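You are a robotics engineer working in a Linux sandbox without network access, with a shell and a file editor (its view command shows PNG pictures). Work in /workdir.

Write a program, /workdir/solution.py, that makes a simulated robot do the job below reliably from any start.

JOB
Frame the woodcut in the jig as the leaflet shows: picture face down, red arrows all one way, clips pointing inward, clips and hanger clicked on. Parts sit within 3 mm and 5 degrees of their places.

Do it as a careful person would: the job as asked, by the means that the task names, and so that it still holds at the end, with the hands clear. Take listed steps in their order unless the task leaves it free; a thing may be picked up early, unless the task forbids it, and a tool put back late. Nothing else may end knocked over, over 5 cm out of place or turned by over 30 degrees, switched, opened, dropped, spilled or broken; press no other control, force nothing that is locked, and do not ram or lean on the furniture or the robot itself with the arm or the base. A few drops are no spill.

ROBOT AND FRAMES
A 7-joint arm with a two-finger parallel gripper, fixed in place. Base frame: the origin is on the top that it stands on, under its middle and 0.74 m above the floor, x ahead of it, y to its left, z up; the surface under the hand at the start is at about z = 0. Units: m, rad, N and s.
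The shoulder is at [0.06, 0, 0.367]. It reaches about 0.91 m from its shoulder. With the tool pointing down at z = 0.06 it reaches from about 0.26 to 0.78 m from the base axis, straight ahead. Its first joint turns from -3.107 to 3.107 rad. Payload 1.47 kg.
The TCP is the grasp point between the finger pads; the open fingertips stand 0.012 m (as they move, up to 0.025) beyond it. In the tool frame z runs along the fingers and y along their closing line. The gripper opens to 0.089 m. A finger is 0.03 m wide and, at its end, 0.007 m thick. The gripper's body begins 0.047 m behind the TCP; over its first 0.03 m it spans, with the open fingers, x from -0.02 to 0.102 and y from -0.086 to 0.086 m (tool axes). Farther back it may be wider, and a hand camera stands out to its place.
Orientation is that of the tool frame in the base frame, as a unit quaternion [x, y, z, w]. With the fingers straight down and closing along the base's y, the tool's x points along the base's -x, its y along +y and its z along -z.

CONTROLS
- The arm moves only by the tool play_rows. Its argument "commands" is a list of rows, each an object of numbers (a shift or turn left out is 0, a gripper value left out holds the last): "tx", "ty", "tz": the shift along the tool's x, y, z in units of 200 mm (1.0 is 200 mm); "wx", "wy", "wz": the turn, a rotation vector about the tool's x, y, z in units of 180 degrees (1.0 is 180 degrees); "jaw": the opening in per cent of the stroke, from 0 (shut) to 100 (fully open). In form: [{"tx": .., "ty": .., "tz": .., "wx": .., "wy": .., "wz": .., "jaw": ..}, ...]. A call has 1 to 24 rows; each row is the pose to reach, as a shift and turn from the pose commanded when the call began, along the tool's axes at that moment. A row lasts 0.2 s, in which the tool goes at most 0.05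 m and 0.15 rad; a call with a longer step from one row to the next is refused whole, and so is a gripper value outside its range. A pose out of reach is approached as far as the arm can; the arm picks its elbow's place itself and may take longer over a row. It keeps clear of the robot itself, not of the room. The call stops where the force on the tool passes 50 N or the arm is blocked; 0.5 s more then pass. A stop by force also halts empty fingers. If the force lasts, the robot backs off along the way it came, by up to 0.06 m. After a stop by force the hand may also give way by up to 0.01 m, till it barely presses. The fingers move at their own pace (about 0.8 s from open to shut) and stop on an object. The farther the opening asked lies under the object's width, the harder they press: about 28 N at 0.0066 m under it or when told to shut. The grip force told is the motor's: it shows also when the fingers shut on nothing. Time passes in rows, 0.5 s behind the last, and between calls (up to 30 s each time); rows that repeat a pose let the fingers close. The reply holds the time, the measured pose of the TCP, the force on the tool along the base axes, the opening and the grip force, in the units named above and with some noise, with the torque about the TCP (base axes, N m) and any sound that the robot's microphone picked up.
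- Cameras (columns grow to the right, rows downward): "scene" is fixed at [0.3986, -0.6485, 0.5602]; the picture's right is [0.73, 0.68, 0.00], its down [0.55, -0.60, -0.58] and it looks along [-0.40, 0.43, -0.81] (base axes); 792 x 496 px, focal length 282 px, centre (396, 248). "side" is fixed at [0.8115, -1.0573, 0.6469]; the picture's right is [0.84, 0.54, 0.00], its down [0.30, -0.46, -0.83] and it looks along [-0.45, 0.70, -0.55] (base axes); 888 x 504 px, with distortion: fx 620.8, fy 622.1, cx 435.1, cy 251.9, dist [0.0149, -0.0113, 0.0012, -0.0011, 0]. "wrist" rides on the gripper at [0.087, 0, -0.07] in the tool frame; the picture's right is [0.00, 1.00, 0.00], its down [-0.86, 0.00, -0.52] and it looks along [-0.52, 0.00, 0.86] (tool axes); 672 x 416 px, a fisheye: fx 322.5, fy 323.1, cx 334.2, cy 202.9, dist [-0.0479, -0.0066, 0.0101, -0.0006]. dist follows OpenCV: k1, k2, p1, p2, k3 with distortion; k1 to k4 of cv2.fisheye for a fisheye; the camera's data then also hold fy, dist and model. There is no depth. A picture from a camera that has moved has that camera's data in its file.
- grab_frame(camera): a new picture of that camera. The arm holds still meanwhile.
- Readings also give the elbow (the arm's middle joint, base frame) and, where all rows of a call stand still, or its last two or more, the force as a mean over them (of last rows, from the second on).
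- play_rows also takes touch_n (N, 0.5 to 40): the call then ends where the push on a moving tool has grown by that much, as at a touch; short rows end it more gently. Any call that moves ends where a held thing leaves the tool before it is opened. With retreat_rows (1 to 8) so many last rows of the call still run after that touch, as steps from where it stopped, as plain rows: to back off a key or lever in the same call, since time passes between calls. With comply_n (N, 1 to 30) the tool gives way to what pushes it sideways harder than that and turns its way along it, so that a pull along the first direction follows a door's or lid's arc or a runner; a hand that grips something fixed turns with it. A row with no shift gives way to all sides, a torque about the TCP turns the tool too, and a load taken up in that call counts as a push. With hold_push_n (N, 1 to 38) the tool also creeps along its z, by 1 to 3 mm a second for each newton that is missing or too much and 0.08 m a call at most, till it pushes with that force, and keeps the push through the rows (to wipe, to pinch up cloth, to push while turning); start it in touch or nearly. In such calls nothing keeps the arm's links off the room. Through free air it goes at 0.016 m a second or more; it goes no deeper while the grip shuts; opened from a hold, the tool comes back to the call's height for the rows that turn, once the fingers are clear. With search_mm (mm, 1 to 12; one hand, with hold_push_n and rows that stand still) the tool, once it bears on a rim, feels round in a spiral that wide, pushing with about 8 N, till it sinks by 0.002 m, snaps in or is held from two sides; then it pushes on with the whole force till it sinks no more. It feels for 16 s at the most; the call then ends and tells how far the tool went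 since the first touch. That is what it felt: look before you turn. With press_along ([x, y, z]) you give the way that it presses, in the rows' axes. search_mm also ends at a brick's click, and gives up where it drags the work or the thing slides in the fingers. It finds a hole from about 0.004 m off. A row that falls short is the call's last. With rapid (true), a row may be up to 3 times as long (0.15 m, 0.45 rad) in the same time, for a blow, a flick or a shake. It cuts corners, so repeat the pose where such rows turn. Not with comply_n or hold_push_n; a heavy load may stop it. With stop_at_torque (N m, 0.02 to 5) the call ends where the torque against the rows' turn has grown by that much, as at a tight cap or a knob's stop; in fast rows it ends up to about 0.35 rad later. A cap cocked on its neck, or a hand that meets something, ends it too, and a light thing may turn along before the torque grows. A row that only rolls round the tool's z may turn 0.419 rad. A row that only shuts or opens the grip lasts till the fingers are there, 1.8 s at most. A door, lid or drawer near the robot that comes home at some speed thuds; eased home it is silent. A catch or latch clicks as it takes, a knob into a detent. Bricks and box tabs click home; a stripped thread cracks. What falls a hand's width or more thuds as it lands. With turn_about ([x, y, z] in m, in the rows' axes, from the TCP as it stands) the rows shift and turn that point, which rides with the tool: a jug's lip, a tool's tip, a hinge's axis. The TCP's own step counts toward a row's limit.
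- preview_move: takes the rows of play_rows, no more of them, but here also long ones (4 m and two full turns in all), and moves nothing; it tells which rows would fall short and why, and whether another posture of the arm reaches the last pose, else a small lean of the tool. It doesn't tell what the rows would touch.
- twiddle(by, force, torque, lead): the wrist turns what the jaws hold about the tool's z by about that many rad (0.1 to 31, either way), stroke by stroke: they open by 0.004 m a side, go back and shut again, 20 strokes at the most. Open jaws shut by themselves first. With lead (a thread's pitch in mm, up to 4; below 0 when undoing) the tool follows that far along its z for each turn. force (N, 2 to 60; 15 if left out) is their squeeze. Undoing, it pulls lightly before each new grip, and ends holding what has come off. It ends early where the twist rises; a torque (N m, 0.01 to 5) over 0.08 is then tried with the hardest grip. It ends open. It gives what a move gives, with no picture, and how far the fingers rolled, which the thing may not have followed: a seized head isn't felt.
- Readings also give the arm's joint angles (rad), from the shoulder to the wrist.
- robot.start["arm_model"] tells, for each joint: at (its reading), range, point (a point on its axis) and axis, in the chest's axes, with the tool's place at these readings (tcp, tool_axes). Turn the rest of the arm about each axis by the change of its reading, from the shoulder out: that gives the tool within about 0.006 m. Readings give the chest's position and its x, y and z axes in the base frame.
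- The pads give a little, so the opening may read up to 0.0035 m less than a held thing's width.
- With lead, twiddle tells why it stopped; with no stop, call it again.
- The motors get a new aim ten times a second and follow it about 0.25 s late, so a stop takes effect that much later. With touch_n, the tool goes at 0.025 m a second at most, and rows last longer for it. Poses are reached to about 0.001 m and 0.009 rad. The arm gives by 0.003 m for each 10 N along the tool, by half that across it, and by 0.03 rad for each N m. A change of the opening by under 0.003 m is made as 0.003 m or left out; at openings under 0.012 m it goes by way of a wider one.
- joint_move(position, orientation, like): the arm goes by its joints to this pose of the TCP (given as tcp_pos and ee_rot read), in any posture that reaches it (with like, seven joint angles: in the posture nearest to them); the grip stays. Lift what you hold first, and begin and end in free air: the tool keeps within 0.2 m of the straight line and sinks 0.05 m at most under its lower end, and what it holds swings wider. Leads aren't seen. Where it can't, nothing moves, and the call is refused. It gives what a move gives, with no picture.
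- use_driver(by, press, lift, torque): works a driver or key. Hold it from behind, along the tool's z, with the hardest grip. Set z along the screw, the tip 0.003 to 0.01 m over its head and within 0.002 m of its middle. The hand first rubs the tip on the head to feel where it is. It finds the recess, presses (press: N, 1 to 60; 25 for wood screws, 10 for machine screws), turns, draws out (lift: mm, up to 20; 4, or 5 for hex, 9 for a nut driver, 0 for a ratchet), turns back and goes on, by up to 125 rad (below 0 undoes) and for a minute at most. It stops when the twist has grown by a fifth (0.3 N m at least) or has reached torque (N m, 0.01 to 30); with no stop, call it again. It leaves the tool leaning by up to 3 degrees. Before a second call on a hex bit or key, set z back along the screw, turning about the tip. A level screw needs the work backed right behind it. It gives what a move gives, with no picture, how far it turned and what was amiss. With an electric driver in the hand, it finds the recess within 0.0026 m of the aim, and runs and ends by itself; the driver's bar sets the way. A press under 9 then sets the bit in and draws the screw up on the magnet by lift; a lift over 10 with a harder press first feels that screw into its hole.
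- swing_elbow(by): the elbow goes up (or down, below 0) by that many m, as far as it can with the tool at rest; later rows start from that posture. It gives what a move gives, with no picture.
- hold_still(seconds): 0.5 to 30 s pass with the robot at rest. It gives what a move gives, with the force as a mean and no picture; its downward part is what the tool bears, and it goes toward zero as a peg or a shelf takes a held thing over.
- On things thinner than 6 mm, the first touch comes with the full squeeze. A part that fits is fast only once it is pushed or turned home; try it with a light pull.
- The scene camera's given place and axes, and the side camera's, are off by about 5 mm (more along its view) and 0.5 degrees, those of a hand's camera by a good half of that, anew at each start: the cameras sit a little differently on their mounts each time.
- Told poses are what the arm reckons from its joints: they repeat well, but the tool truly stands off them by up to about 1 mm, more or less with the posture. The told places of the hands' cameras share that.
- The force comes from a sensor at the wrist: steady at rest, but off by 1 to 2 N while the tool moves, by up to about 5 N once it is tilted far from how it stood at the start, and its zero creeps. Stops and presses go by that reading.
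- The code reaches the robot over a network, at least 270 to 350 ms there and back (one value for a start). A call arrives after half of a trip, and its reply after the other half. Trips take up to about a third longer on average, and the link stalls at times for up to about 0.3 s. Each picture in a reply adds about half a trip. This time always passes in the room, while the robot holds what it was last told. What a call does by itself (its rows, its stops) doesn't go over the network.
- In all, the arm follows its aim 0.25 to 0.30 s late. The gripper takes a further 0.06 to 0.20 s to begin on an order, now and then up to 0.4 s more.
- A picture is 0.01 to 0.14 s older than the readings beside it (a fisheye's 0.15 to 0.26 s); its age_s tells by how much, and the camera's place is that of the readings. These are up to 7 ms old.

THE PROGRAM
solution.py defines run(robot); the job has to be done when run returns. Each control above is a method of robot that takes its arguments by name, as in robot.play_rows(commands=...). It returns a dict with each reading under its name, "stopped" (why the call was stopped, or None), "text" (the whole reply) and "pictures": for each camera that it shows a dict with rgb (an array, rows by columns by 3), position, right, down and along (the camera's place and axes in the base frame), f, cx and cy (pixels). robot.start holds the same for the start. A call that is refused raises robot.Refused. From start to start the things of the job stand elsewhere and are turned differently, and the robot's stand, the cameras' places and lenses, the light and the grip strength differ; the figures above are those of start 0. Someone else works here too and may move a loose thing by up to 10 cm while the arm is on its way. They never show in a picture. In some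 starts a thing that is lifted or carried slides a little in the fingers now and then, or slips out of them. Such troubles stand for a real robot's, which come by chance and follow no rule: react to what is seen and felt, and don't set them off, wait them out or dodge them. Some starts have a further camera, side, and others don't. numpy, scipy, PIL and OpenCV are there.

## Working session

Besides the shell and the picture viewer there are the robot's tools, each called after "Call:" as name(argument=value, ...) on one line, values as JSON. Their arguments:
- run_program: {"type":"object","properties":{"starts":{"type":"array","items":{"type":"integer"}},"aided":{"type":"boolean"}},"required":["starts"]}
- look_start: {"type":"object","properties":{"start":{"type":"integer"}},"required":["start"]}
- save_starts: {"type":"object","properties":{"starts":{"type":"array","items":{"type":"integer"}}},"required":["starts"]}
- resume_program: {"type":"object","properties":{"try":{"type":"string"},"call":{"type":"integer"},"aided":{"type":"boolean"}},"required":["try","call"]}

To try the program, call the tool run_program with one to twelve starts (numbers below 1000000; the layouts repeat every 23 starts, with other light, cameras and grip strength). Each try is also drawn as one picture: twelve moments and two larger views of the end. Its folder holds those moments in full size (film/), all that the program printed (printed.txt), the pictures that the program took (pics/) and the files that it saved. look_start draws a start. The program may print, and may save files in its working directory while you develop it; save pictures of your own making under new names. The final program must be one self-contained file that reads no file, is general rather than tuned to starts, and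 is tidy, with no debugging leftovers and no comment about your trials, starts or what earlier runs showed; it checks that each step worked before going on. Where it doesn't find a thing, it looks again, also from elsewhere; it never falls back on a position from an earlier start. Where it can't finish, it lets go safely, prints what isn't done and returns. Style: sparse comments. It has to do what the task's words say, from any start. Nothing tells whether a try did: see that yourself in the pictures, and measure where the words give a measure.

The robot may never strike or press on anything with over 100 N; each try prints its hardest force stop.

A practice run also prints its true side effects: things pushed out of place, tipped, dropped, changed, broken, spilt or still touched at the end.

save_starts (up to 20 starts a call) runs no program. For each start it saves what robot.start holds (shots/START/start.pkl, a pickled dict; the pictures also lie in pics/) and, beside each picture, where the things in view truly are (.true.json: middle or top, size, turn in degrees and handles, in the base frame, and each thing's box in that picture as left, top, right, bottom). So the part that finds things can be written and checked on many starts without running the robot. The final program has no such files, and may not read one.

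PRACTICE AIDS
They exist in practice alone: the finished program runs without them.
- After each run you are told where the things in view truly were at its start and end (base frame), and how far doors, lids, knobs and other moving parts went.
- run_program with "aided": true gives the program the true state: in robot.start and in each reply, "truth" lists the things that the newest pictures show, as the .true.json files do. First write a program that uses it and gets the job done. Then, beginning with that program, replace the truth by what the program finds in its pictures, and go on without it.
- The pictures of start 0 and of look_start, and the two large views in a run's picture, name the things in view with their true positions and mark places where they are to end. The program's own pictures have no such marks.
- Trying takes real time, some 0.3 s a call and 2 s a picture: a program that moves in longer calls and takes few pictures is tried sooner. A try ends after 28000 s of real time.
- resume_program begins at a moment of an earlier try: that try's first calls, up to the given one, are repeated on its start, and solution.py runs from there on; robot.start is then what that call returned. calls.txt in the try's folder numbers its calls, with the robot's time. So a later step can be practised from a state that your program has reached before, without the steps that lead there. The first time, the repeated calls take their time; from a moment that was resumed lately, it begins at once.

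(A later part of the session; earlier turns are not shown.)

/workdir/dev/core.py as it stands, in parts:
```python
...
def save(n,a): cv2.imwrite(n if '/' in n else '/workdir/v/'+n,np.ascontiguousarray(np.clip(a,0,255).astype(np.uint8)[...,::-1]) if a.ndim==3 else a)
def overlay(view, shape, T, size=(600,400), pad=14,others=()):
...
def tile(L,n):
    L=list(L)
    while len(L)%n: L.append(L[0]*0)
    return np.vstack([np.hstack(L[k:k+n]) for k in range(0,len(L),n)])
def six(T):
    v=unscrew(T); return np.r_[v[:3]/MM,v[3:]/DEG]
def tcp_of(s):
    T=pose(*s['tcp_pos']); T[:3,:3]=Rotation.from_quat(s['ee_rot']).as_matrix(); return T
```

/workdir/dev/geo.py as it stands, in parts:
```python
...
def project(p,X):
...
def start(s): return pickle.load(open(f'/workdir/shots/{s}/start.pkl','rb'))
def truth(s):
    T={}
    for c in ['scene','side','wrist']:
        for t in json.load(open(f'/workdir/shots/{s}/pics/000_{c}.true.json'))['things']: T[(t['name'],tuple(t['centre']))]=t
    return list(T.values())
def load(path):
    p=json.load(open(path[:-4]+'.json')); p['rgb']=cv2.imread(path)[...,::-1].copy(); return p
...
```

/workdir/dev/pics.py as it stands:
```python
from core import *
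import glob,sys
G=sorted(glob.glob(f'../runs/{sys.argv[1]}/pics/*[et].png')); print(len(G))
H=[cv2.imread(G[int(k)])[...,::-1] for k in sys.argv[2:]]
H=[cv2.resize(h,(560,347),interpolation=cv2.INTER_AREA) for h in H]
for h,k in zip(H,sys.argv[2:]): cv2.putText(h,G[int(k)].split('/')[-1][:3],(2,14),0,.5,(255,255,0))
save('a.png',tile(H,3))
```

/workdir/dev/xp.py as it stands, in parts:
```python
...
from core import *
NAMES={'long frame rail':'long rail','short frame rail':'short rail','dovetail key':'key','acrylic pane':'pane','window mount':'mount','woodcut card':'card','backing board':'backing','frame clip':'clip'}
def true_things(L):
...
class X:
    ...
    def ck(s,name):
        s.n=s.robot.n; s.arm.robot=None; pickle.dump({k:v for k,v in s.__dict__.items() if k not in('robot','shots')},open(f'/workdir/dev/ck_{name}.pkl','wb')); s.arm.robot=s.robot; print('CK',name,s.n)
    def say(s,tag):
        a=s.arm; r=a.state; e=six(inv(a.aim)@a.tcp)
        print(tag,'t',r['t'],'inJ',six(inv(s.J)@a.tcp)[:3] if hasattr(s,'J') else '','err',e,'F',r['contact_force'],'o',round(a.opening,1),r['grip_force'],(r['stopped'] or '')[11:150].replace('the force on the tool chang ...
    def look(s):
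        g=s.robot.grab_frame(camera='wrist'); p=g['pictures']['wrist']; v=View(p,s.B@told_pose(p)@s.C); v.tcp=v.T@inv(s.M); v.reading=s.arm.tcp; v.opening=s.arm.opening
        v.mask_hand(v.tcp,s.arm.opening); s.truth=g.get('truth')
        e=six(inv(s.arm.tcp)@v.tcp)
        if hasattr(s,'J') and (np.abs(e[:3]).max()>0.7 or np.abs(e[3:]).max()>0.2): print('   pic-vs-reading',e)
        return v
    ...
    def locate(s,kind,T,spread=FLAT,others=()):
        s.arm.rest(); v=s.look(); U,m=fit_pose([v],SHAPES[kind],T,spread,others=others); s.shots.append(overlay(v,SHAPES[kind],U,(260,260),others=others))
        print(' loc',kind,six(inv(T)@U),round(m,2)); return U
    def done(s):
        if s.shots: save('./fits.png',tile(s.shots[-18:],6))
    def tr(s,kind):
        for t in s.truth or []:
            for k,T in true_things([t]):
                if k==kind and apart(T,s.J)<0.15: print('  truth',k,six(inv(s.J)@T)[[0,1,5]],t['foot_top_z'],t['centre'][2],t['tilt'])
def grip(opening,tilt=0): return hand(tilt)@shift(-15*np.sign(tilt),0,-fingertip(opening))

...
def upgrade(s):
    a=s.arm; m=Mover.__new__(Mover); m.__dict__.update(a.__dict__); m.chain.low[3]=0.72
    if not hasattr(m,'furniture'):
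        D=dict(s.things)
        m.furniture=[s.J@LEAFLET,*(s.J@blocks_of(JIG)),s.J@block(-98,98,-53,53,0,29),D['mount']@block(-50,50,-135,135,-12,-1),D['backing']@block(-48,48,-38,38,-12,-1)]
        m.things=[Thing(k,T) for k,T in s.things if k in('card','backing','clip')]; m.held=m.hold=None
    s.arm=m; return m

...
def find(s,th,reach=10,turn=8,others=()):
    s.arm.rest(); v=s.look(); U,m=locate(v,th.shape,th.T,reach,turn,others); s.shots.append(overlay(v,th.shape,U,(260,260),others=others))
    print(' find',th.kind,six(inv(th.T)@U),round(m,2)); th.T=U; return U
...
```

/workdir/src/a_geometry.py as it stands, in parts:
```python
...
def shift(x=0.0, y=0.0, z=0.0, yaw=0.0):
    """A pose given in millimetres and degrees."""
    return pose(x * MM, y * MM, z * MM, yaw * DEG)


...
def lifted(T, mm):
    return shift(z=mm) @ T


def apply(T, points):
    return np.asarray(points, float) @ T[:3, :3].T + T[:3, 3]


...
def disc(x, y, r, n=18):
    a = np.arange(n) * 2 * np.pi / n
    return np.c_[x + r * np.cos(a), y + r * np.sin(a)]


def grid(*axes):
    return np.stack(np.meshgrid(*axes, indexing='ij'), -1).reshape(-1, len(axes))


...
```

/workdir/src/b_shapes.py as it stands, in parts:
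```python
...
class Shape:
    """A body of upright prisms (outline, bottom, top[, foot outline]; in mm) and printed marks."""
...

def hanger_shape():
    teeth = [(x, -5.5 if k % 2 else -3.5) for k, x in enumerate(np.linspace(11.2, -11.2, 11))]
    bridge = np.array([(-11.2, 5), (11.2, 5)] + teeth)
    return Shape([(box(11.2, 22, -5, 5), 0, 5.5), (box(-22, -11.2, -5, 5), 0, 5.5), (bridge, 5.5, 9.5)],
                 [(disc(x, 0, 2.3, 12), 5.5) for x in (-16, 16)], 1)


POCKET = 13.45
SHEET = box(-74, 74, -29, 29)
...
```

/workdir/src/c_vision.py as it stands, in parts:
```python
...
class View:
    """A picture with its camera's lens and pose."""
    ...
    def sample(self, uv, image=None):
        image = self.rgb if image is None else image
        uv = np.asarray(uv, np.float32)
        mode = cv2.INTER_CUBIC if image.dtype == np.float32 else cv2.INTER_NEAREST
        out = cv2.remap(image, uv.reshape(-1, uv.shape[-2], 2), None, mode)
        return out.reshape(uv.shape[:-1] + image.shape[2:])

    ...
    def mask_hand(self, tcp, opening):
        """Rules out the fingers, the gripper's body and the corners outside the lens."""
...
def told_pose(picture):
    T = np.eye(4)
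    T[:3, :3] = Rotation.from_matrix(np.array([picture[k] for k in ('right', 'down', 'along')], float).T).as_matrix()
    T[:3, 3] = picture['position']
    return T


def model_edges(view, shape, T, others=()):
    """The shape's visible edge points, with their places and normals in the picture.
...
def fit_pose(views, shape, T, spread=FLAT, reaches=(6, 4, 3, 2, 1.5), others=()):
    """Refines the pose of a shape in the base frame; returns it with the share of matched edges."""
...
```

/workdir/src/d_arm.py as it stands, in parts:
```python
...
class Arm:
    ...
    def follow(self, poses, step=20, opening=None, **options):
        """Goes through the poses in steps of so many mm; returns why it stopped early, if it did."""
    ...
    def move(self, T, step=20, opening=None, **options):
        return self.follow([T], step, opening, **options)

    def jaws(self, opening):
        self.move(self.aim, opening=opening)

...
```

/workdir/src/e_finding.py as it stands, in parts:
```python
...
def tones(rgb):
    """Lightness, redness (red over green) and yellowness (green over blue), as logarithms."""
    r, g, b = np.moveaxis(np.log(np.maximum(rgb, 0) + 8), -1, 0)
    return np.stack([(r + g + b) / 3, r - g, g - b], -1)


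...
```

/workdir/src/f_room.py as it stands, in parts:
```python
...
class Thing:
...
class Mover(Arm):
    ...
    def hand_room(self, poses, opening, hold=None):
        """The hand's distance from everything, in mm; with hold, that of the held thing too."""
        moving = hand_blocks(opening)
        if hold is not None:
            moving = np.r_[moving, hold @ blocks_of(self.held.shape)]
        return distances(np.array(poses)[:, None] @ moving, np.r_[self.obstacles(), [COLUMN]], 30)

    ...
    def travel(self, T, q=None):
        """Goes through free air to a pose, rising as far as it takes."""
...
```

View /workdir/v/a.png

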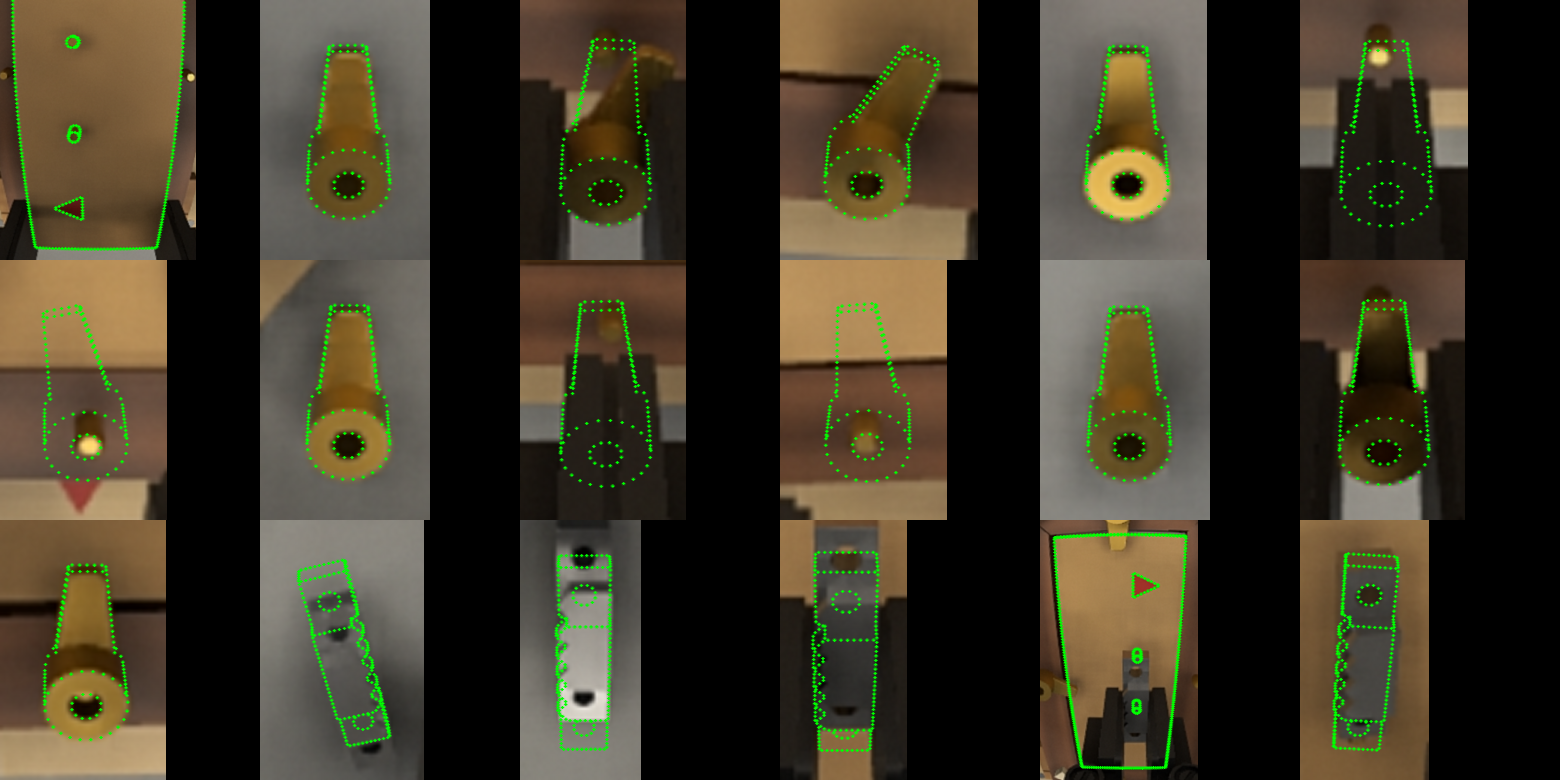

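```bash
cd /workdir; grep -n "heard" runs/013_start0/printed.txt | cut -c1-20,150-400; sed -n 343,375p runs/013_start0/calls.txt | tr '\n' ';'
cat > solution.py <<'EOF'
import sys; sys.path.insert(0,'/workdir/dev')
from xp import *
def clip(s,th,slot,turn):
    a=s.arm; G=shift(0,0,2,180+turn)@grip(12); kind='clip'
    a.jaws(26); a.travel(lifted(th.T@G,40)); T=find(s,th,5,15); print('room',a.hand_room([T@G],26))
    a.move(T@G,4,touch_n=5); s.look(); a.jaws(0); s.say('shut'); s.look()
    if a.opening<5: return
    a.move(lifted(a.aim,40)); a.held=th; a.hold=inv(G)
    P=lambda z:s.J@slot@shift(0,0,z)@inv(a.hold)
    a.travel(P(50)); a.hold=inv(a.tcp)@s.locate(kind,a.tcp@a.hold,(2*MM,2*MM,.2*MM,0,0,5*DEG))
    a.move(P(32)); a.move(P(21),2,touch_n=3); s.say('touch'); print('  z',six(inv(s.J@slot)@a.tcp@a.hold))
    for f in (10,15,20,25,30):
        a.move(P(12),2,touch_n=f); s.say(f'push{f}'); print('  z',six(inv(s.J@slot)@a.tcp@a.hold))
        if a.state.get('heard'): break
    a.jaws(24); a.held=a.hold=None; a.move(lifted(a.aim,35)); th.T=s.J@slot@shift(0,0,22); find(s,th,3,15); s.tr('clip')
def run(robot):
    s=X(robot,'backing'); a=upgrade(s)
    try:
        for th,slot,turn in zip([t for t in a.things if t.kind=='clip'],[shift(0,-41,0,90),shift(0,41,0,-90),shift(86,0,0,180),shift(-86,0,0,0)],[22.5,-22.5,67.5,22.5]): clip(s,th,slot,turn)
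        s.ck('clips')
    finally: s.done()
EOF
```

```text
73:search t 758.6 in, or is held from two sides; the commanded pose is now the measured one {'the tool went since the first touch': [-0.0021, 0.0018, -0.0019], 'heard': 'snap'}
79:heard: snap
343 587.6 s play_rows;344 592.9 s joint_move;345 594.3 s hold_still;346 594.7 s grab_frame;347 598.2 s play_rows;348 599.6 s play_rows;349 601.2 s play_rows;350 602.5 s joint_move;351 604.7 s joint_move;352 605.9 s joint_move;353 607.3 s hold_still;354 607.7 s grab_frame;355 609.0 s play_rows;356 611.4 s play_rows;357 620.2 s play_rows;358 621.7 s play_rows;359 623.0 s play_rows;360 624.4 s hold_still;361 624.8 s grab_frame;362 626.4 s play_rows;363 630.4 s joint_move;364 631.7 s hold_still;365 632.1 s grab_frame;366 635.6 s play_rows;367 637.1 s play_rows;368 638.6 s play_rows;369 639.8 s joint_move;370 641.7 s joint_move;371 642.8 s joint_move;372 644.2 s hold_still;373 644.6 s grab_frame;374 645.9 s play_rows;375 647.9 s play_rows;
```

Call:
resume_program(try="013_start0", call=342, aided=true)

```text
start 0: the program ran to its end; ended at 715 s after 81 calls; force stops 0; side effects: none; picture: runs/014_start0/film.png
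truly, at the start (base frame, m): long frame rail middle [0.459, -0.29, 0.015], turned 107.0 degrees; long frame rail middle [0.468, -0.629, 0.015], turned -115.0 degrees; short frame rail middle [0.561, -0.071, 0.015], turned -64.0 degrees; short frame rail middle [0.395, 0.033, 0.015], turned 93.0 degrees; dovetail key middle [0.297, -0.044, 0.009], turned -119.0 degrees; dovetail key middle [0.179, -0.282, 0.009], turned 110.0 degrees; dovetail key middle [0.61, -0.269, 0.009], turned 162.0 degrees; dovetail key middle [0.369, -0.121, 0.009], turned 93.0 degrees; acrylic pane middle [0.345, -0.649, 0.014], turned 87.0 degrees; window mount middle [0.255, -0.645, 0.013], turned 87.0 degrees; woodcut card middle [0.165, -0.641, 0.013], turned 87.0 degrees; backing board middle [0.231, -0.147, 0.017], turned 98.0 degrees; frame clip middle [0.392, -0.057, 0.006], turned -169.0 degrees; frame clip middle [0.565, -0.196, 0.006], turned -88.0 degrees; frame clip middle [0.201, -0.456, 0.006], turned -141.0 degrees; frame clip middle [0.367, -0.202, 0.006], turned 107.0 degrees
truly, at the end (base frame, m): long frame rail middle [0.338, -0.38, 0.024], turned 90.0 degrees; long frame rail middle [0.262, -0.381, 0.024], turned -90.0 degrees; short frame rail middle [0.3, -0.297, 0.024], turned -180.0 degrees; short frame rail middle [0.301, -0.463, 0.024], turned 0.0 degrees; dovetail key middle [0.338, -0.296, 0.028], turned -45.0 degrees; dovetail key middle [0.339, -0.464, 0.028], turned -135.0 degrees; dovetail key middle [0.261, -0.297, 0.028], turned -134.0 degrees; dovetail key middle [0.262, -0.464, 0.028], turned -42.0 degrees; acrylic pane middle [0.3, -0.381, 0.02], turned 90.0 degrees; window mount middle [0.3, -0.381, 0.023], turned 90.0 degrees; woodcut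 card middle [0.3, -0.381, 0.025], turned -90.0 degrees; backing board middle [0.3, -0.38, 0.031], turned 90.0 degrees; frame clip middle [0.334, -0.381, 0.037], turned 94.0 degrees; frame clip middle [0.266, -0.38, 0.037], turned -89.0 degrees; frame clip middle [0.173, -0.546, 0.006], turned -144.0 degrees; frame clip middle [0.3, -0.459, 0.037], turned 1.0 degrees
.02 -0.24  0.    0.    0.   -0.54] 0.78
room [0.97]
shut t 634.6 inJ [ 184.61 -258.94   19.62] err [ 0.31 -0.61 -1.16 -0.13 -0.09  0.17] F [0.7, -0.4, 1.5] o 12.1 27.7  
 loc clip [-0.64  0.69 -0.01  0.   -0.   -1.38] 0.64
touch t 646.4 inJ [-0.56 39.95 51.42] err [ 0.32 -0.25  0.03  0.11 -0.02  0.17] F [-0.4, -0.6, 0.3] o 12.1 27.4 row 6: TOUCH 
  z [ 0.4   0.17 23.96  0.11 -0.02 -0.17]
push10 t 648.0 inJ [-0.86 39.75 51.22] err [ 0.61 -0.04  0.03  0.11 -0.02  0.17] F [-0.9, -0.3, 1.9] o 12.1 28.1 row 4: TOUCH 
  z [ 0.6  -0.13 23.76  0.11 -0.02 -0.17]
push15 t 650.0 inJ [-0.46 39.25 50.22] err [ 0.94 -0.6   0.05  0.02  0.11  0.17] F [-0.3, 0.5, 1.2] o 12.1 27.7 row 5: TOUCH {'heard': 'snap'}
  z [ 1.14  0.21 22.76 -0.02 -0.11 -0.17]
 find clip [-0.31 -0.05  0.    0.    0.    0.02] 0.79
  truth clip [ -0.08 -40.13  94.03] [0.031, 0.042] 0.037 0
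  truth clip [  0.33  40.45 -88.97] [0.031, 0.042] 0.037 0
  truth clip [ -70.7   103.08 -140.97] [0.0, 0.011] 0.006 0
 find clip [ 0.02  4.28  0.    0.    0.   15.18] 0.02
room [-3.56]
shut t 668.0 inJ [-68.59 100.11  25.32] err [ 0.06  0.21 -0.57 -0.03  0.11 -0.97] F [-0.7, -0.5, -0.6] o 0.0 21.6  
 find clip [-0.7   0.3   0.    0.    0.   -0.08] 0.72
room [0.97]
shut t 685.1 inJ [179.8  -73.85  19.42] err [ 0.05 -0.55 -0.96  0.11  0.04  0.01] F [0.0, -0.9, 1.7] o 12.4 27.6  
 loc clip [ 0.7   0.27 -0.04 -0.    0.    0.75] 0.4
touch t 701.0 inJ [-86.34  -0.2   57.02] err [ 0.36  0.08 -0.04  0.16  0.03 -0.2 ] F [-0.5, -0.6, -0.4] o 12.4 27.6 row 3: TOUCH 
  z [ 0.35  0.14 29.53  0.16  0.03  0.2 ]
push10 t 702.7 inJ [-86.14  -0.49  56.82] err [ 0.43  0.43 -0.03  0.22  0.13 -0.2 ] F [-0.2, 0.2, 0.1] o 12.4 28.2 row 4: TOUCH 
  z [ 0.58 -0.11 29.33  0.25 -0.03  0.2 ]
push15 t 704.6 inJ [-86.94  -0.8   56.92] err [-0.42  0.41 -0.03  0.16  0.03 -0.2 ] F [0.1, -0.1, 1.6] o 12.1 27.8 row 5: TOUCH 
  z [-0.25 -0.46 29.43  0.16  0.03  0.2 ]
push20 t 706.8 inJ [-86.34  -0.7   56.02] err [ 0.17  0.54 -0.    0.22  0.13 -0.2 ] F [-0.5, 0.2, -0.9] o 12.1 28.5 row 6: TOUCH 
  z [ 0.38 -0.31 28.53  0.25 -0.03  0.2 ]
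push25 t 709.5 inJ [-85.64  -1.09  49.42] err [ 0.68  1.17 -9.93  0.16  0.44 -0.3 ] F [-5.0, 9.7, 20.1] o 12.1 28.1  {'heard': 'snap'}
  z [ 1.23 -0.68 21.93  0.32 -0.35  0.3 ]
 find clip [ 0.52 -0.52  0.    0.    0.    1.04] 0.73
  truth clip [ -0.08 -40.13  94.03] [0.031, 0.042] 0.037 0
  truth clip [  0.33  40.45 -88.97] [0.031, 0.042] 0.037 0
  truth clip [-84.84  -0.     1.03] [0.031, 0.042] 0.037 0
CK clips 423
```

```bash
cd /workdir/dev; head -16 ../runs/014_start0/printed.txt | cut -c1-200; python3 pics.py 014_start0 1 2 3 6 7 10 11 12 15
```

```text
 find clip [-0.29 -0.32  0.    0.    0.    1.39] 0.78
room [0.97]
shut t 600.0 inJ [329.71 -90.26  19.52] err [ 0.26 -0.02 -1.06  0.2  -0.11 -0.08] F [-0.5, -0.1, 1.8] o 12.1 27.6  
 loc clip [ 0.31  0.34 -0.03 -0.   -0.   -4.23] 0.31
touch t 612.2 inJ [  0.09 -41.45  51.82] err [-0.02 -0.32  0.04  0.14 -0.09 -0.02] F [-0.9, -0.4, 0.3] o 12.1 28.1 row 6: TOUCH 
  z [-0.23  0.32 24.34  0.08  0.14  0.02]
push10 t 614.0 inJ [ -0.01 -41.45  51.82] err [ 0.02 -0.41  0.04  0.14 -0.09 -0.02] F [-0.8, -0.4, 0.5] o 12.1 28.3 row 4: TOUCH 
  z [-0.23  0.42 24.34  0.08  0.14  0.02]
push15 t 616.0 inJ [ -0.31 -41.45  51.72] err [ 0.16 -0.68  0.04  0.03 -0.11 -0.02] F [-1.1, -0.2, 1.4] o 12.1 27.9 row 5: TOUCH 
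  z [-0.22  0.66 24.24 -0.03  0.11  0.02]
push20 t 618.4 inJ [  0.38 -40.95  50.52] err [ 0.29  0.17 -0.03  0.03 -0.11 -0.02] F [-1.0, 0.3, 0.7] o 12.1 27.8 row 7: TOUCH {'heard': 'snap'}
  z [ 0.29 -0.04 23.04 -0.03  0.11  0.02]
 find clip [ 0.28 -0.08  0.    0.    0.    3.76] 0.68
  truth clip [ -0.08 -40.13  94.03] [0.031, 0.042] 0.037 0
  truth clip [ -70.7   103.08 -140.97] [0.0, 0.011] 0.006 0
 find clip [-0.02 -0.24  0.    0.    0.   -0.54] 0.78
18
```

View /workdir/v/a.png

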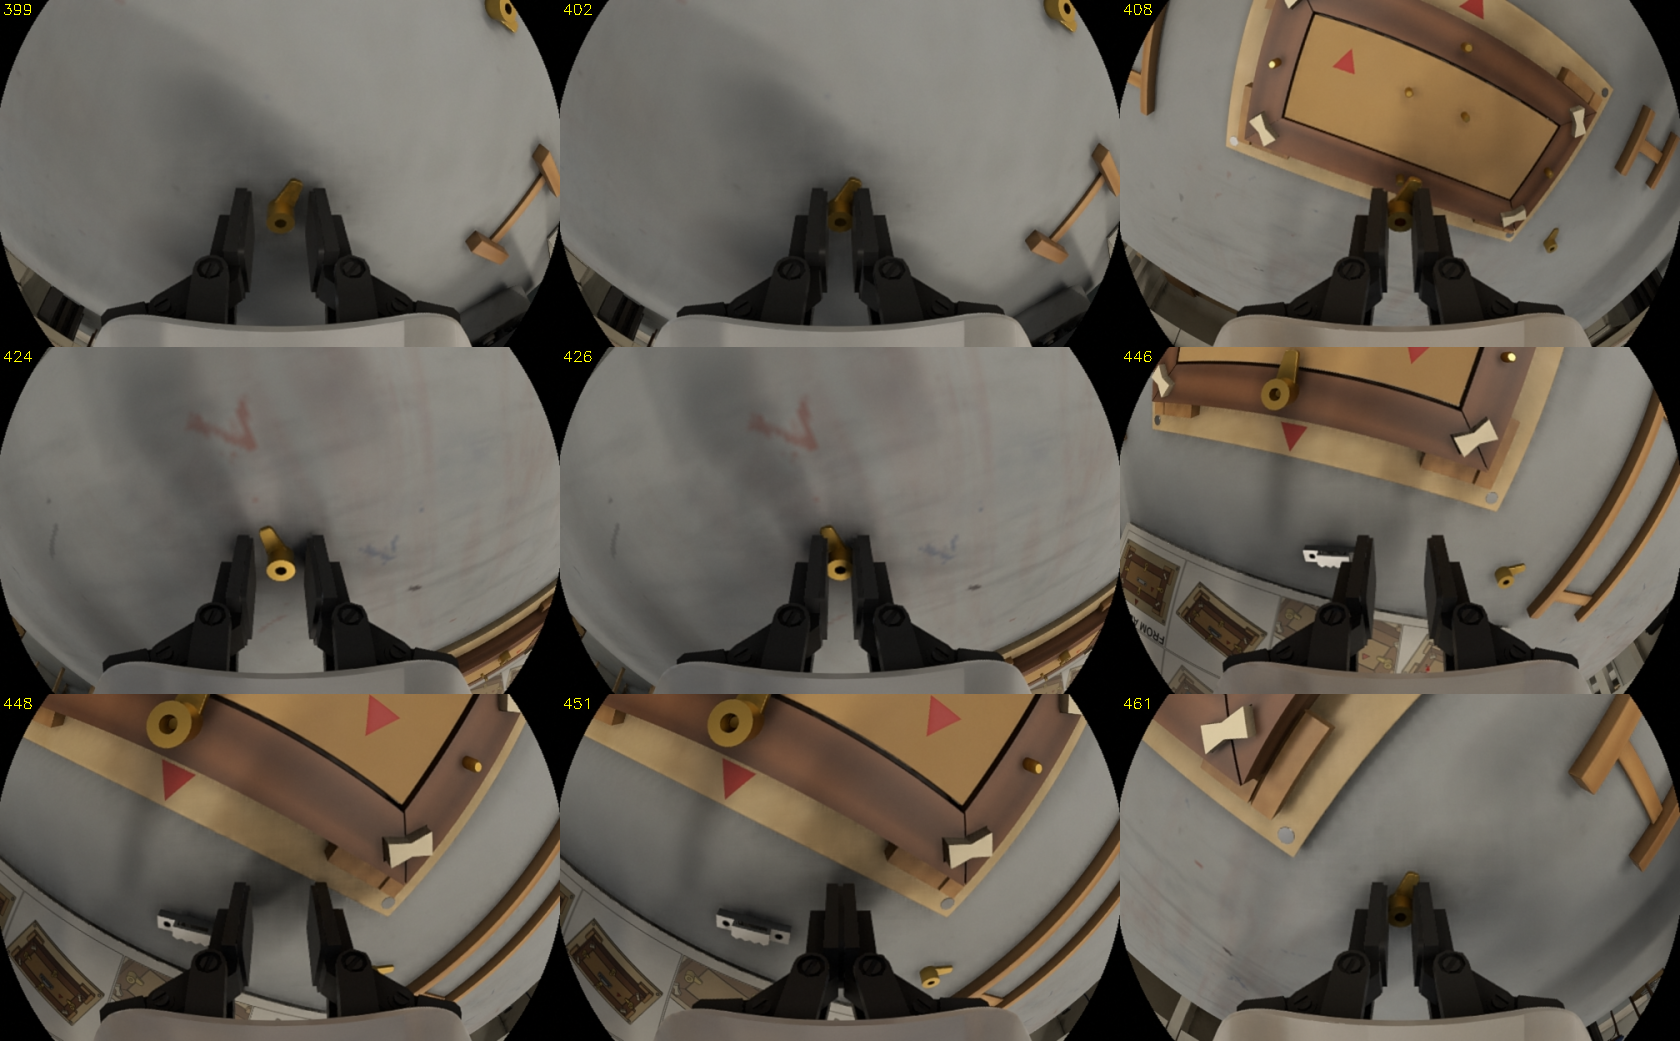

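```bash
cd /workdir/dev; cat > m7.py <<'EOF'
from core import *
import geo,glob
ck=pickle.load(open('ck_clips.pkl','rb')); J=ck['J']; B,C=ck['B'],ck['C']
G=sorted(glob.glob('../runs/013_start0/pics/*wrist.png'))[-5:-3]+[f'../runs/014_start0/pics/{k}_wrist.png' for k in (446,451)]+['../runs/012_start0/pics/362_wrist.png','../runs/012_start0/pics/378_wrist.png']
V=[]
for g in G:
    p=geo.load(g); V.append(View(p,B@told_pose(p)@C))
T=J@shift(-45,142,-9,0); sh=SHAPES['hanger']
T,m=locate(V[4],sh,T,25,180); print(six(inv(J)@T),m)
T,m=fit_pose(V,sh,T); print(six(inv(J)@T),m)
out=[]
for v in V:
    print(fit_pose([v],sh,T,reaches=(2,1.5))[1])
    out.append(overlay(v,sh,T,(420,420),8)); 
    out.append(overlay(v,Shape.__new__(Shape) if 0 else sh,T,(420,420),8))
import core
def plain(v):
    _,uv,_=model_edges(v,sh,inv(v.T)@T); lo=(uv.min(0)-8).astype(int); hi=(uv.max(0)+8).astype(int); sc=min(420/(hi-lo))
    a=cv2.resize(v.rgb[lo[1]:hi[1],lo[0]:hi[0]]*1.4,None,fx=sc,fy=sc,interpolation=cv2.INTER_CUBIC).clip(0,255)[:420,:420]; o=np.zeros((420,420,3),np.uint8); o[:a.shape[0],:a.shape[1]]=a; return o
for k,v in enumerate(V): out[2*k+1]=plain(v)
save('a.png',tile(out,4))
EOF
python3 m7.py
```

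```text
[ -37.14  144.69   -9.     -0.     -0.   -164.58] 0.5592359398755613
[ -37.12  144.77   -9.     -0.     -0.   -164.55] 0.4157759942794356
0.46661481181262515
0.5658633383134208
0.2725950140245393
0.5498064576656947
0.5561000576302877
0.5904417114944011
```

View /workdir/v/a.png

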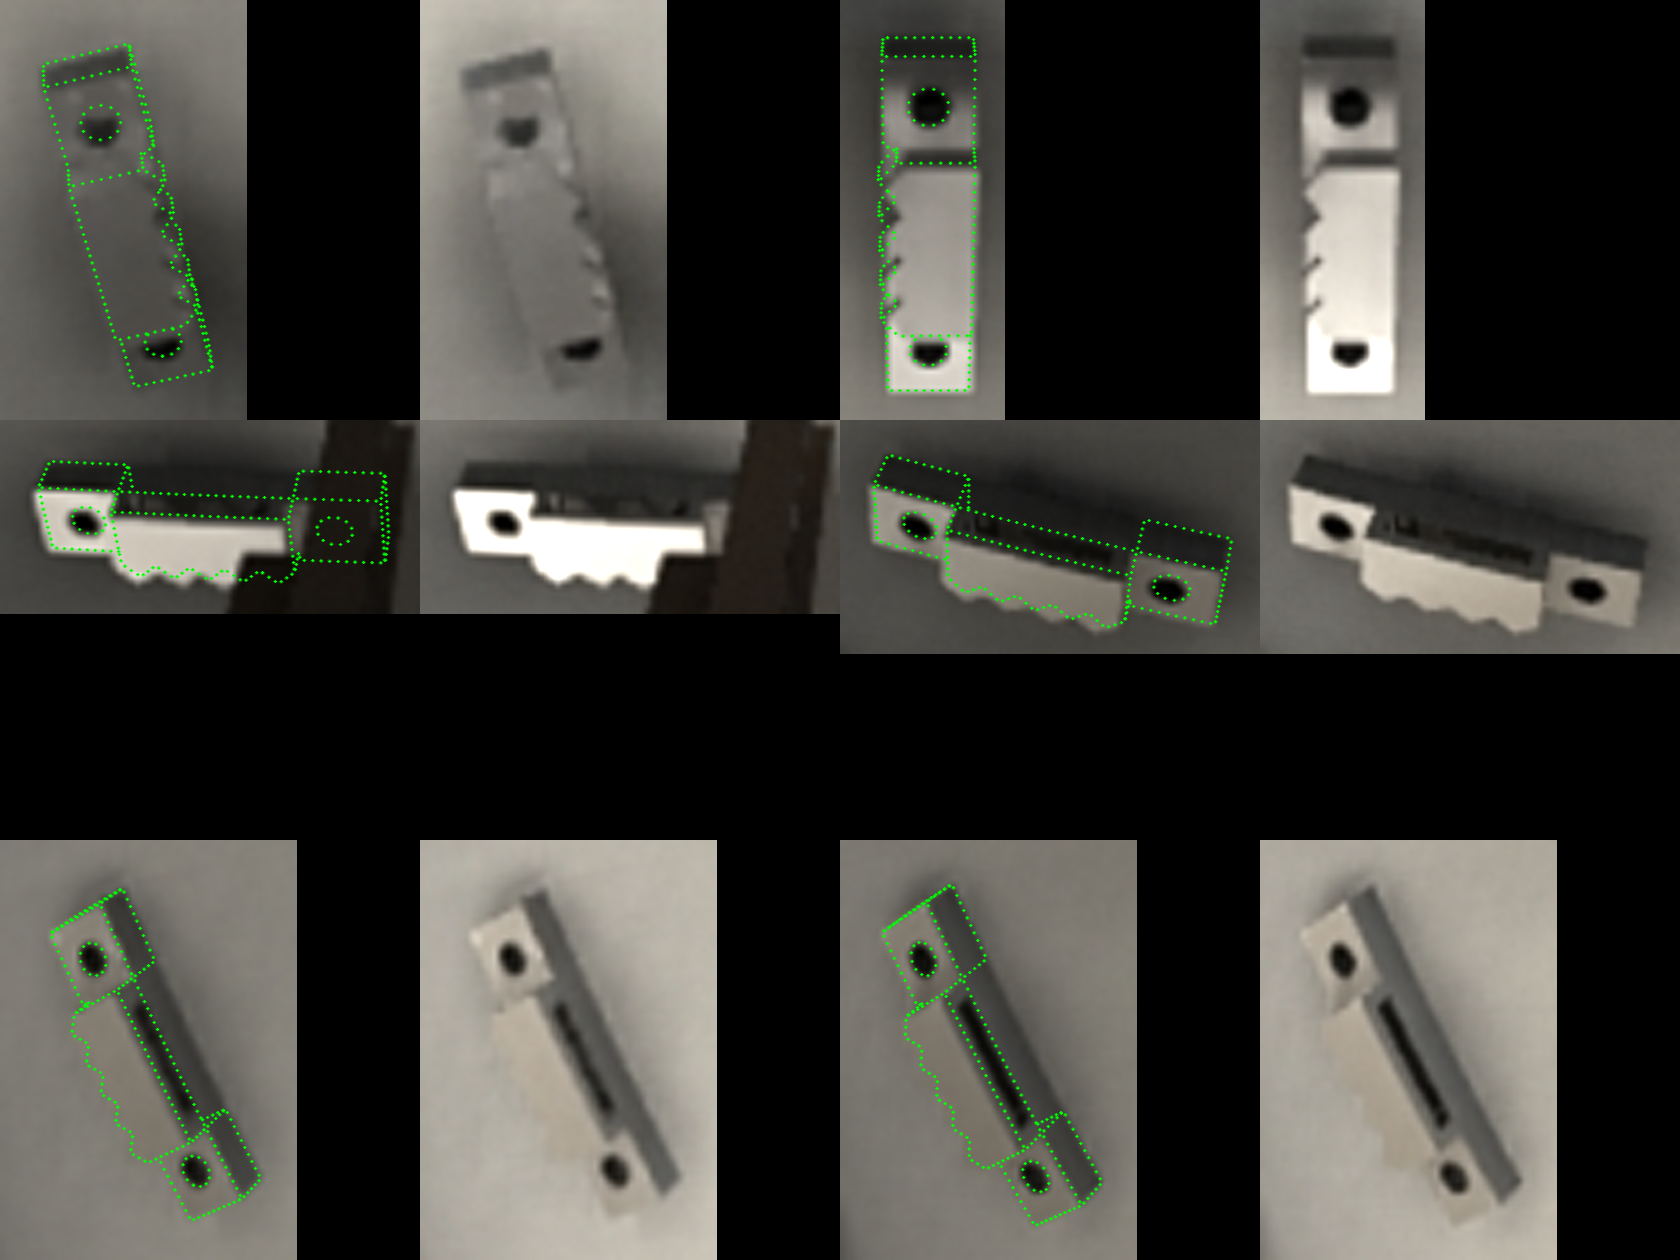

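```bash
cd /workdir; python3 - <<'EOF'
p='/workdir/src/b_shapes.py'; s=open(p).read()
a=s.index('def hanger_shape'); b=s.index('POCKET = ')
s=s[:a]+'''def hanger_shape():
    teeth = [(x, -5.4 if k % 2 else -3.2) for k, x in enumerate(np.linspace(11.2, -11.2, 9))]
    return Shape([(box(-22, 22, -5, 5), 0, 5.5), (np.array([(-11.2, 5), (11.2, 5)] + teeth), 5.5, 9.5)],
                 [(disc(x, 0, 2.2, 12), 5.5) for x in (-16, 16)], 0.9)


'''+s[b:]
open(p,'w').write(s)
EOF
cd dev; python3 m7.py; cd ..
cat > solution.py <<'EOF'
import sys; sys.path.insert(0,'/workdir/dev')
from xp import *
def run(robot):
    s=X(robot,'clips'); a=upgrade(s); kind='hanger'
    try:
        th=Thing(kind,s.J@shift(-37,145,-9,-164.5)); a.things.append(th)
        B=Thing('backing',s.J@shift(0,0,17.5)); a.travel(s.J@shift(-20,0,70)@grip(10)); a.jaws(60); find(s,B,2,2); print(six(inv(s.J)@B.T))
        a.travel(s.J@shift(20,0,70,180)@grip(10)); find(s,B,2,2); print(six(inv(s.J)@B.T)); slot=inv(s.J)@B.T@shift(0,8.2,-17.5)
        a.jaws(26); G=shift(0,0,1.5)@grip(10)
        a.travel(lifted(th.T@G,40)); T=find(s,th,3,5)
        a.move(T@G,4,touch_n=5); a.jaws(0); s.say('shut'); a.move(lifted(a.aim,40)); a.held=th; a.hold=inv(G)
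        P=lambda z:s.J@slot@shift(0,0,z)@inv(a.hold)
        a.travel(P(50)); a.hold=inv(a.tcp)@s.locate(kind,a.tcp@a.hold,(2*MM,1*MM,.2*MM,0,0,.5*DEG))
        a.move(P(31)); a.move(P(19),2,touch_n=3); s.say('touch'); print('  z',six(inv(s.J@slot)@a.tcp@a.hold))
        if (inv(s.J)@a.tcp@a.hold)[2,3]>.025:
            a.follow([a.aim]*3,hold_push_n=10,search_mm=3); s.say('search'); print('  z',six(inv(s.J@slot)@a.tcp@a.hold))
        for f in (15,20,25,30,35):
            if a.state.get('heard'): break
            a.move(lifted(a.aim,-14),2,touch_n=f); s.say(f'push{f}'); print('  z',six(inv(s.J@slot)@a.tcp@a.hold))
        a.jaws(22); a.held=a.hold=None; a.move(lifted(a.aim,35)); th.T=s.J@slot@shift(0,0,20.5); find(s,th,3,5)
    finally: s.done()
EOF
```

```text
[ -37.09  144.57   -9.     -0.     -0.   -164.67] 0.6313100780375821
[ -37.1   144.63   -9.     -0.     -0.   -164.6 ] 0.4594517509245101
0.47857346699457415
0.5823505651822779
0.23019458739284876
0.5155342163993705
0.6312453353981565
0.6453015537790386
```

Call:
resume_program(try="014_start0", call=423, aided=true)

```text
start 0: the program ran to its end; ended at 775 s after 30 calls; force stops 0; side effects: none; picture: runs/015_start0/film.png
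truly, at the start (base frame, m): long frame rail middle [0.459, -0.29, 0.015], turned 107.0 degrees; long frame rail middle [0.468, -0.629, 0.015], turned -115.0 degrees; short frame rail middle [0.561, -0.071, 0.015], turned -64.0 degrees; short frame rail middle [0.395, 0.033, 0.015], turned 93.0 degrees; dovetail key middle [0.297, -0.044, 0.009], turned -119.0 degrees; dovetail key middle [0.179, -0.282, 0.009], turned 110.0 degrees; dovetail key middle [0.61, -0.269, 0.009], turned 162.0 degrees; dovetail key middle [0.369, -0.121, 0.009], turned 93.0 degrees; acrylic pane middle [0.345, -0.649, 0.014], turned 87.0 degrees; window mount middle [0.255, -0.645, 0.013], turned 87.0 degrees; woodcut card middle [0.165, -0.641, 0.013], turned 87.0 degrees; backing board middle [0.231, -0.147, 0.017], turned 98.0 degrees; frame clip middle [0.392, -0.057, 0.006], turned -169.0 degrees; frame clip middle [0.565, -0.196, 0.006], turned -88.0 degrees; frame clip middle [0.201, -0.456, 0.006], turned -141.0 degrees; frame clip middle [0.367, -0.202, 0.006], turned 107.0 degrees
truly, at the end (base frame, m): long frame rail middle [0.338, -0.38, 0.024], turned 90.0 degrees; long frame rail middle [0.262, -0.381, 0.024], turned -90.0 degrees; short frame rail middle [0.3, -0.297, 0.024], turned 180.0 degrees; short frame rail middle [0.3, -0.463, 0.024], turned 0.0 degrees; dovetail key middle [0.338, -0.296, 0.028], turned -45.0 degrees; dovetail key middle [0.339, -0.464, 0.028], turned -135.0 degrees; dovetail key middle [0.261, -0.464, 0.028], turned -42.0 degrees; acrylic pane middle [0.3, -0.381, 0.02], turned 90.0 degrees; backing board middle [0.299, -0.381, 0.031], turned 90.0 degrees; frame clip middle [0.334, -0.381, 0.037], turned 94.0 degrees; frame clip middle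 [0.266, -0.38, 0.037], turned -89.0 degrees; frame clip middle [0.173, -0.546, 0.006], turned -144.0 degrees; frame clip middle [0.3, -0.461, 0.044], turned 0.0 degrees; sawtooth hanger middle [0.291, -0.381, 0.036], turned 91.0 degrees; board rest middle [0.231, -0.147, 0.006], turned 98.0 degrees; framing leaflet middle [0.011, -0.38, 0.133], turned 90.0 degrees
 find backing [ 1.4  -0.73  0.    0.    0.    0.19] 0.62
[ 1.4  -0.73 17.5   0.    0.    0.19]
 find backing [-2.16  0.2   0.    0.    0.   -0.17] 0.61
[-0.77 -0.54 17.5   0.    0.    0.02]
 find hanger [ 0.51  0.33  0.    0.    0.   -0.14] 0.55
shut t 741.7 inJ [-37.62 143.93  17.92] err [-0.37  0.54 -0.06  0.09 -0.07 -0.2 ] F [-0.6, -0.4, -0.5] o 10.1 27.7  
 loc hanger [-0.25 -0.03  0.02 -0.    0.    0.  ] 0.5
touch t 755.1 inJ [ 0.06  7.75 55.32] err [-0.58  0.06  0.04 -0.08 -0.08  0.07] F [-0.5, -0.3, -0.4] o 10.1 28.0 row 3: TOUCH 
  z [ 0.62  0.1  28.48  0.08 -0.08 -0.07]
search t 765.9 inJ [ 1.66 10.15 50.72] err [ 0.    0.04 -0.18 -0.   -0.    0.  ] F [-0.3, 0.0, 0.6] o 10.1 28.0 row 3: it sank and bears again, or is held from two sides; the commanded pose is now the measured one {'the tool went since the first touch': [-0.0029, 0.0024, 0.0005]}
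  z [ 1.77  2.11 23.89 -0.73  0.89  0.74]
push15 t 767.9 inJ [ 0.36  9.85 50.52] err [ 1.3  -0.24  0.04 -0.   -0.    0.  ] F [-0.3, -0.7, 2.7] o 10.1 28.3 row 6: TOUCH 
  z [ 0.47  1.81 23.69 -0.73  0.89  0.74]
push20 t 770.2 inJ [ 0.56  9.25 49.12] err [ 1.11 -0.84  0.02 -0.08  0.08 -0.  ] F [-0.4, -0.6, 2.5] o 10.1 28.0 row 7: TOUCH {'heard': 'snap'}
  z [ 0.63  1.25 22.29 -0.65  0.97  0.74]
 find hanger [0.74 1.47 0.   0.   0.   0.49] 0.54
```

```bash
cd /workdir/dev; python3 pics.py 015_start0 0 1 2 3 4 5; python3 - <<'EOF'
import json,glob
for g in sorted(glob.glob('/workdir/runs/015_start0/pics/*.json'))[:3]: print(g, list(json.load(open(g)).keys()))
EOF
```

```text
6
/workdir/runs/015_start0/pics/479_wrist.json ['position', 'right', 'down', 'along', 'f', 'cx', 'cy', 'fy', 'dist', 'model', 'age_s']
/workdir/runs/015_start0/pics/484_wrist.json ['position', 'right', 'down', 'along', 'f', 'cx', 'cy', 'fy', 'dist', 'model', 'age_s']
/workdir/runs/015_start0/pics/487_wrist.json ['position', 'right', 'down', 'along', 'f', 'cx', 'cy', 'fy', 'dist', 'model', 'age_s']
```

View /workdir/v/a.png

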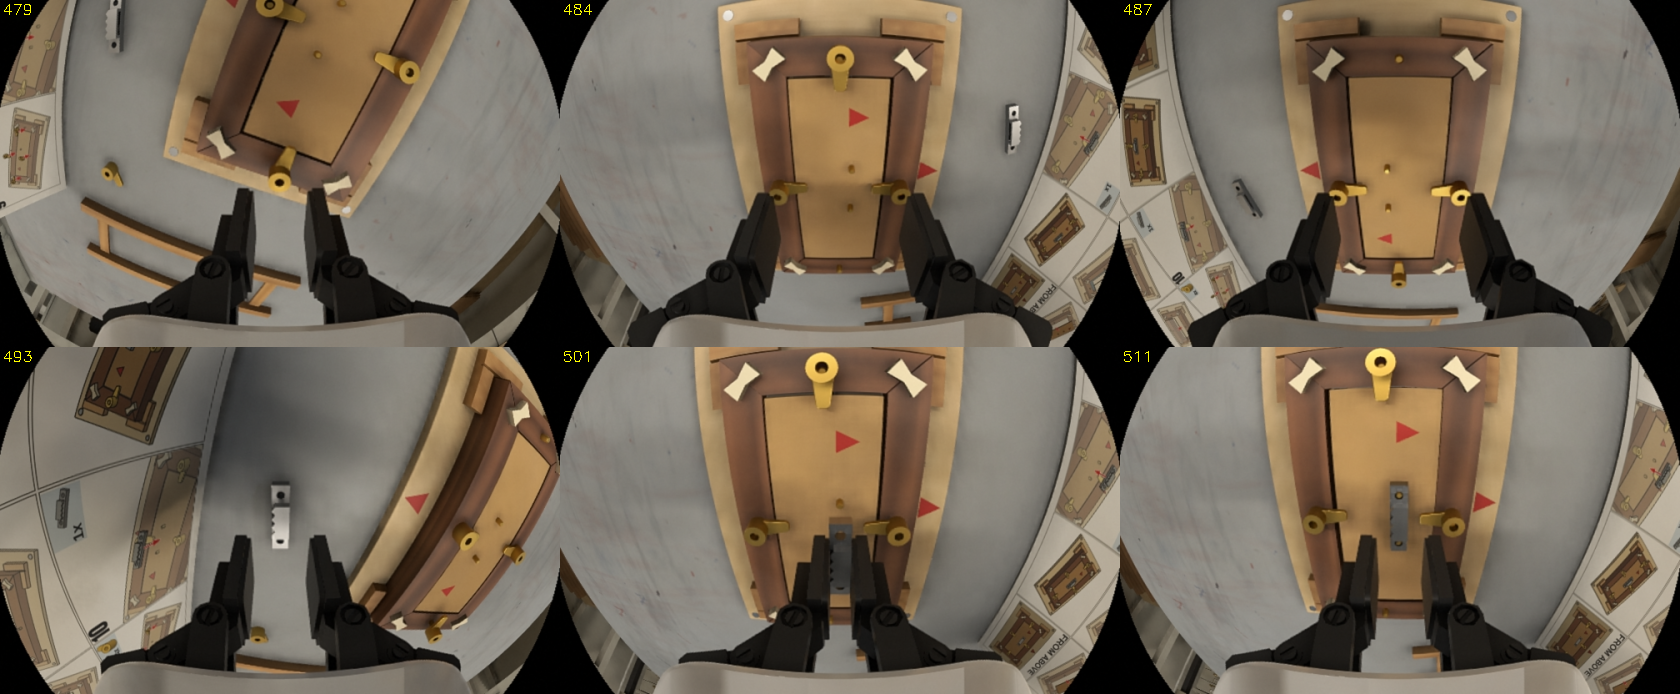

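```bash
cd /workdir/dev; sed -i "s/'frame clip':'clip'}/'frame clip':'clip','sawtooth hanger':'hanger'}/" xp.py; cat > c1.py <<'EOF'
from core import *
from xp import true_things
import geo,json
JS=pickle.load(open('jigs.pkl','rb'))
R={}
spots={'long rail':[(x,0,22) for x in (-50,-25,25,50)],'short rail':[(x,0,22) for x in (-15,15)],'key':[(-3,0,17),(3,0,17)],'pane':[(x,y,3) for x in (-62,0,62) for y in (15,)],'mount':[(x,y,2.5) for x in (-50,0,50) for y in (-23,23)],'card':[(0,22,2.5)],'card2':[(0,-20,2.5)],'backing':[(x,-10,3) for x in(-40,0,40)],'clip':[(0,4.5,11),(0,-4.5,11),(11,0,2.3)],'hanger':[(0,0,9.5)]}
for k in range(26):
    s=geo.start(k); v=View(s['pictures']['wrist']); v.mask_hand(tcp_of(s),88.7); J=JS[k]
    P=apply(J,grid(np.arange(-400,500,10),np.arange(-380,180,10),[-9])*MM); uv=v.project(P); ok=(v.sample(uv,v.valid)>0)&(norm(P[:,:2]-v.T[:2,3],axis=1)<v.T[2,3]*1.2)
    t=tones(v.sample(uv))[ok]; t0=np.median(t,0); R.setdefault('table',[]).append(t0); R.setdefault('tabledev',[]).extend(t[::20]-t0)
    for kind,T in true_things(geo.truth(k))+[('card2',dict(true_things(geo.truth(k)))['card'])]:
        uv=v.project(apply(T,np.array(spots[kind])*MM))
        if v.sample(uv,v.valid).min()>0 and norm(T[:2,3]-v.T[:2,3])<v.T[2,3]*1.2: R.setdefault(kind,[]).extend(tones(v.sample(uv))-t0)
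    uv=v.project(apply(J,np.array([(0,0,0),(40,0,0)])*MM))
    if v.sample(uv,v.valid).min()>0: R.setdefault('jig',[]).extend(tones(v.sample(uv))-t0)
for k,a in R.items():
    a=np.array(a); print(f'{k:10s}',len(a),*[np.percentile(a[:,i],[2,20,50,80,98]) for i in range(3)])
print({t['name'] for k in range(26) for t in geo.truth(k)})
EOF
python3 c1.py
```

```text
table      26 [4.9  4.99 5.03 5.14 5.27] [-0.03 -0.01  0.01  0.03  0.04] [-0.02 -0.    0.01  0.03  0.05]
tabledev   3409 [-1.04 -0.16  0.    0.09  0.26] [-0.03 -0.01 -0.    0.11  0.32] [-0.03 -0.01 -0.    0.13  0.37]
long rail  80 [-0.58 -0.47 -0.36 -0.27 -0.21] [0.2  0.24 0.27 0.3  0.33] [0.11 0.14 0.17 0.19 0.22]
short rail 74 [-0.92 -0.65 -0.56 -0.43 -0.27] [0.21 0.25 0.32 0.34 0.36] [0.12 0.15 0.22 0.25 0.28]
key        138 [-0.34 -0.03  0.24  0.35  0.44] [-0.02  0.02  0.05  0.06  0.08] [-0.    0.06  0.13  0.14  0.19]
clip       210 [-1.53 -0.56 -0.24 -0.    0.39] [-0.01  0.04  0.13  0.2   0.32] [-0.    0.1   0.41  0.62  1.35]
backing    39 [-0.41 -0.16 -0.09 -0.03  0.03] [0.2  0.21 0.22 0.23 0.24] [0.35 0.36 0.37 0.39 0.4 ]
jig        44 [0.17 0.22 0.25 0.28 0.32] [0.09 0.11 0.12 0.13 0.14] [0.2  0.21 0.22 0.23 0.25]
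mount      84 [-0.94 -0.38 -0.33 -0.29 -0.11] [-0.25 -0.22 -0.2  -0.18  0.08] [-0.15 -0.13 -0.12 -0.11  0.11]
card       14 [0.32 0.35 0.4  0.42 0.48] [-0.03 -0.02  0.02  0.04  0.06] [-0.01  0.03  0.07  0.08  0.09]
card2      17 [-0.8  -0.31 -0.17 -0.15 -0.09] [0.35 0.49 0.53 0.62 0.72] [0.06 0.1  0.12 0.13 0.14]
pane       36 [0.07 0.12 0.15 0.21 0.25] [-0.01 -0.    0.    0.01  0.02] [-0.01 -0.    0.    0.01  0.02]
{'long frame rail', 'short frame rail', 'window mount', 'dovetail key', 'frame clip', 'backing board', 'acrylic pane', 'woodcut card'}
```

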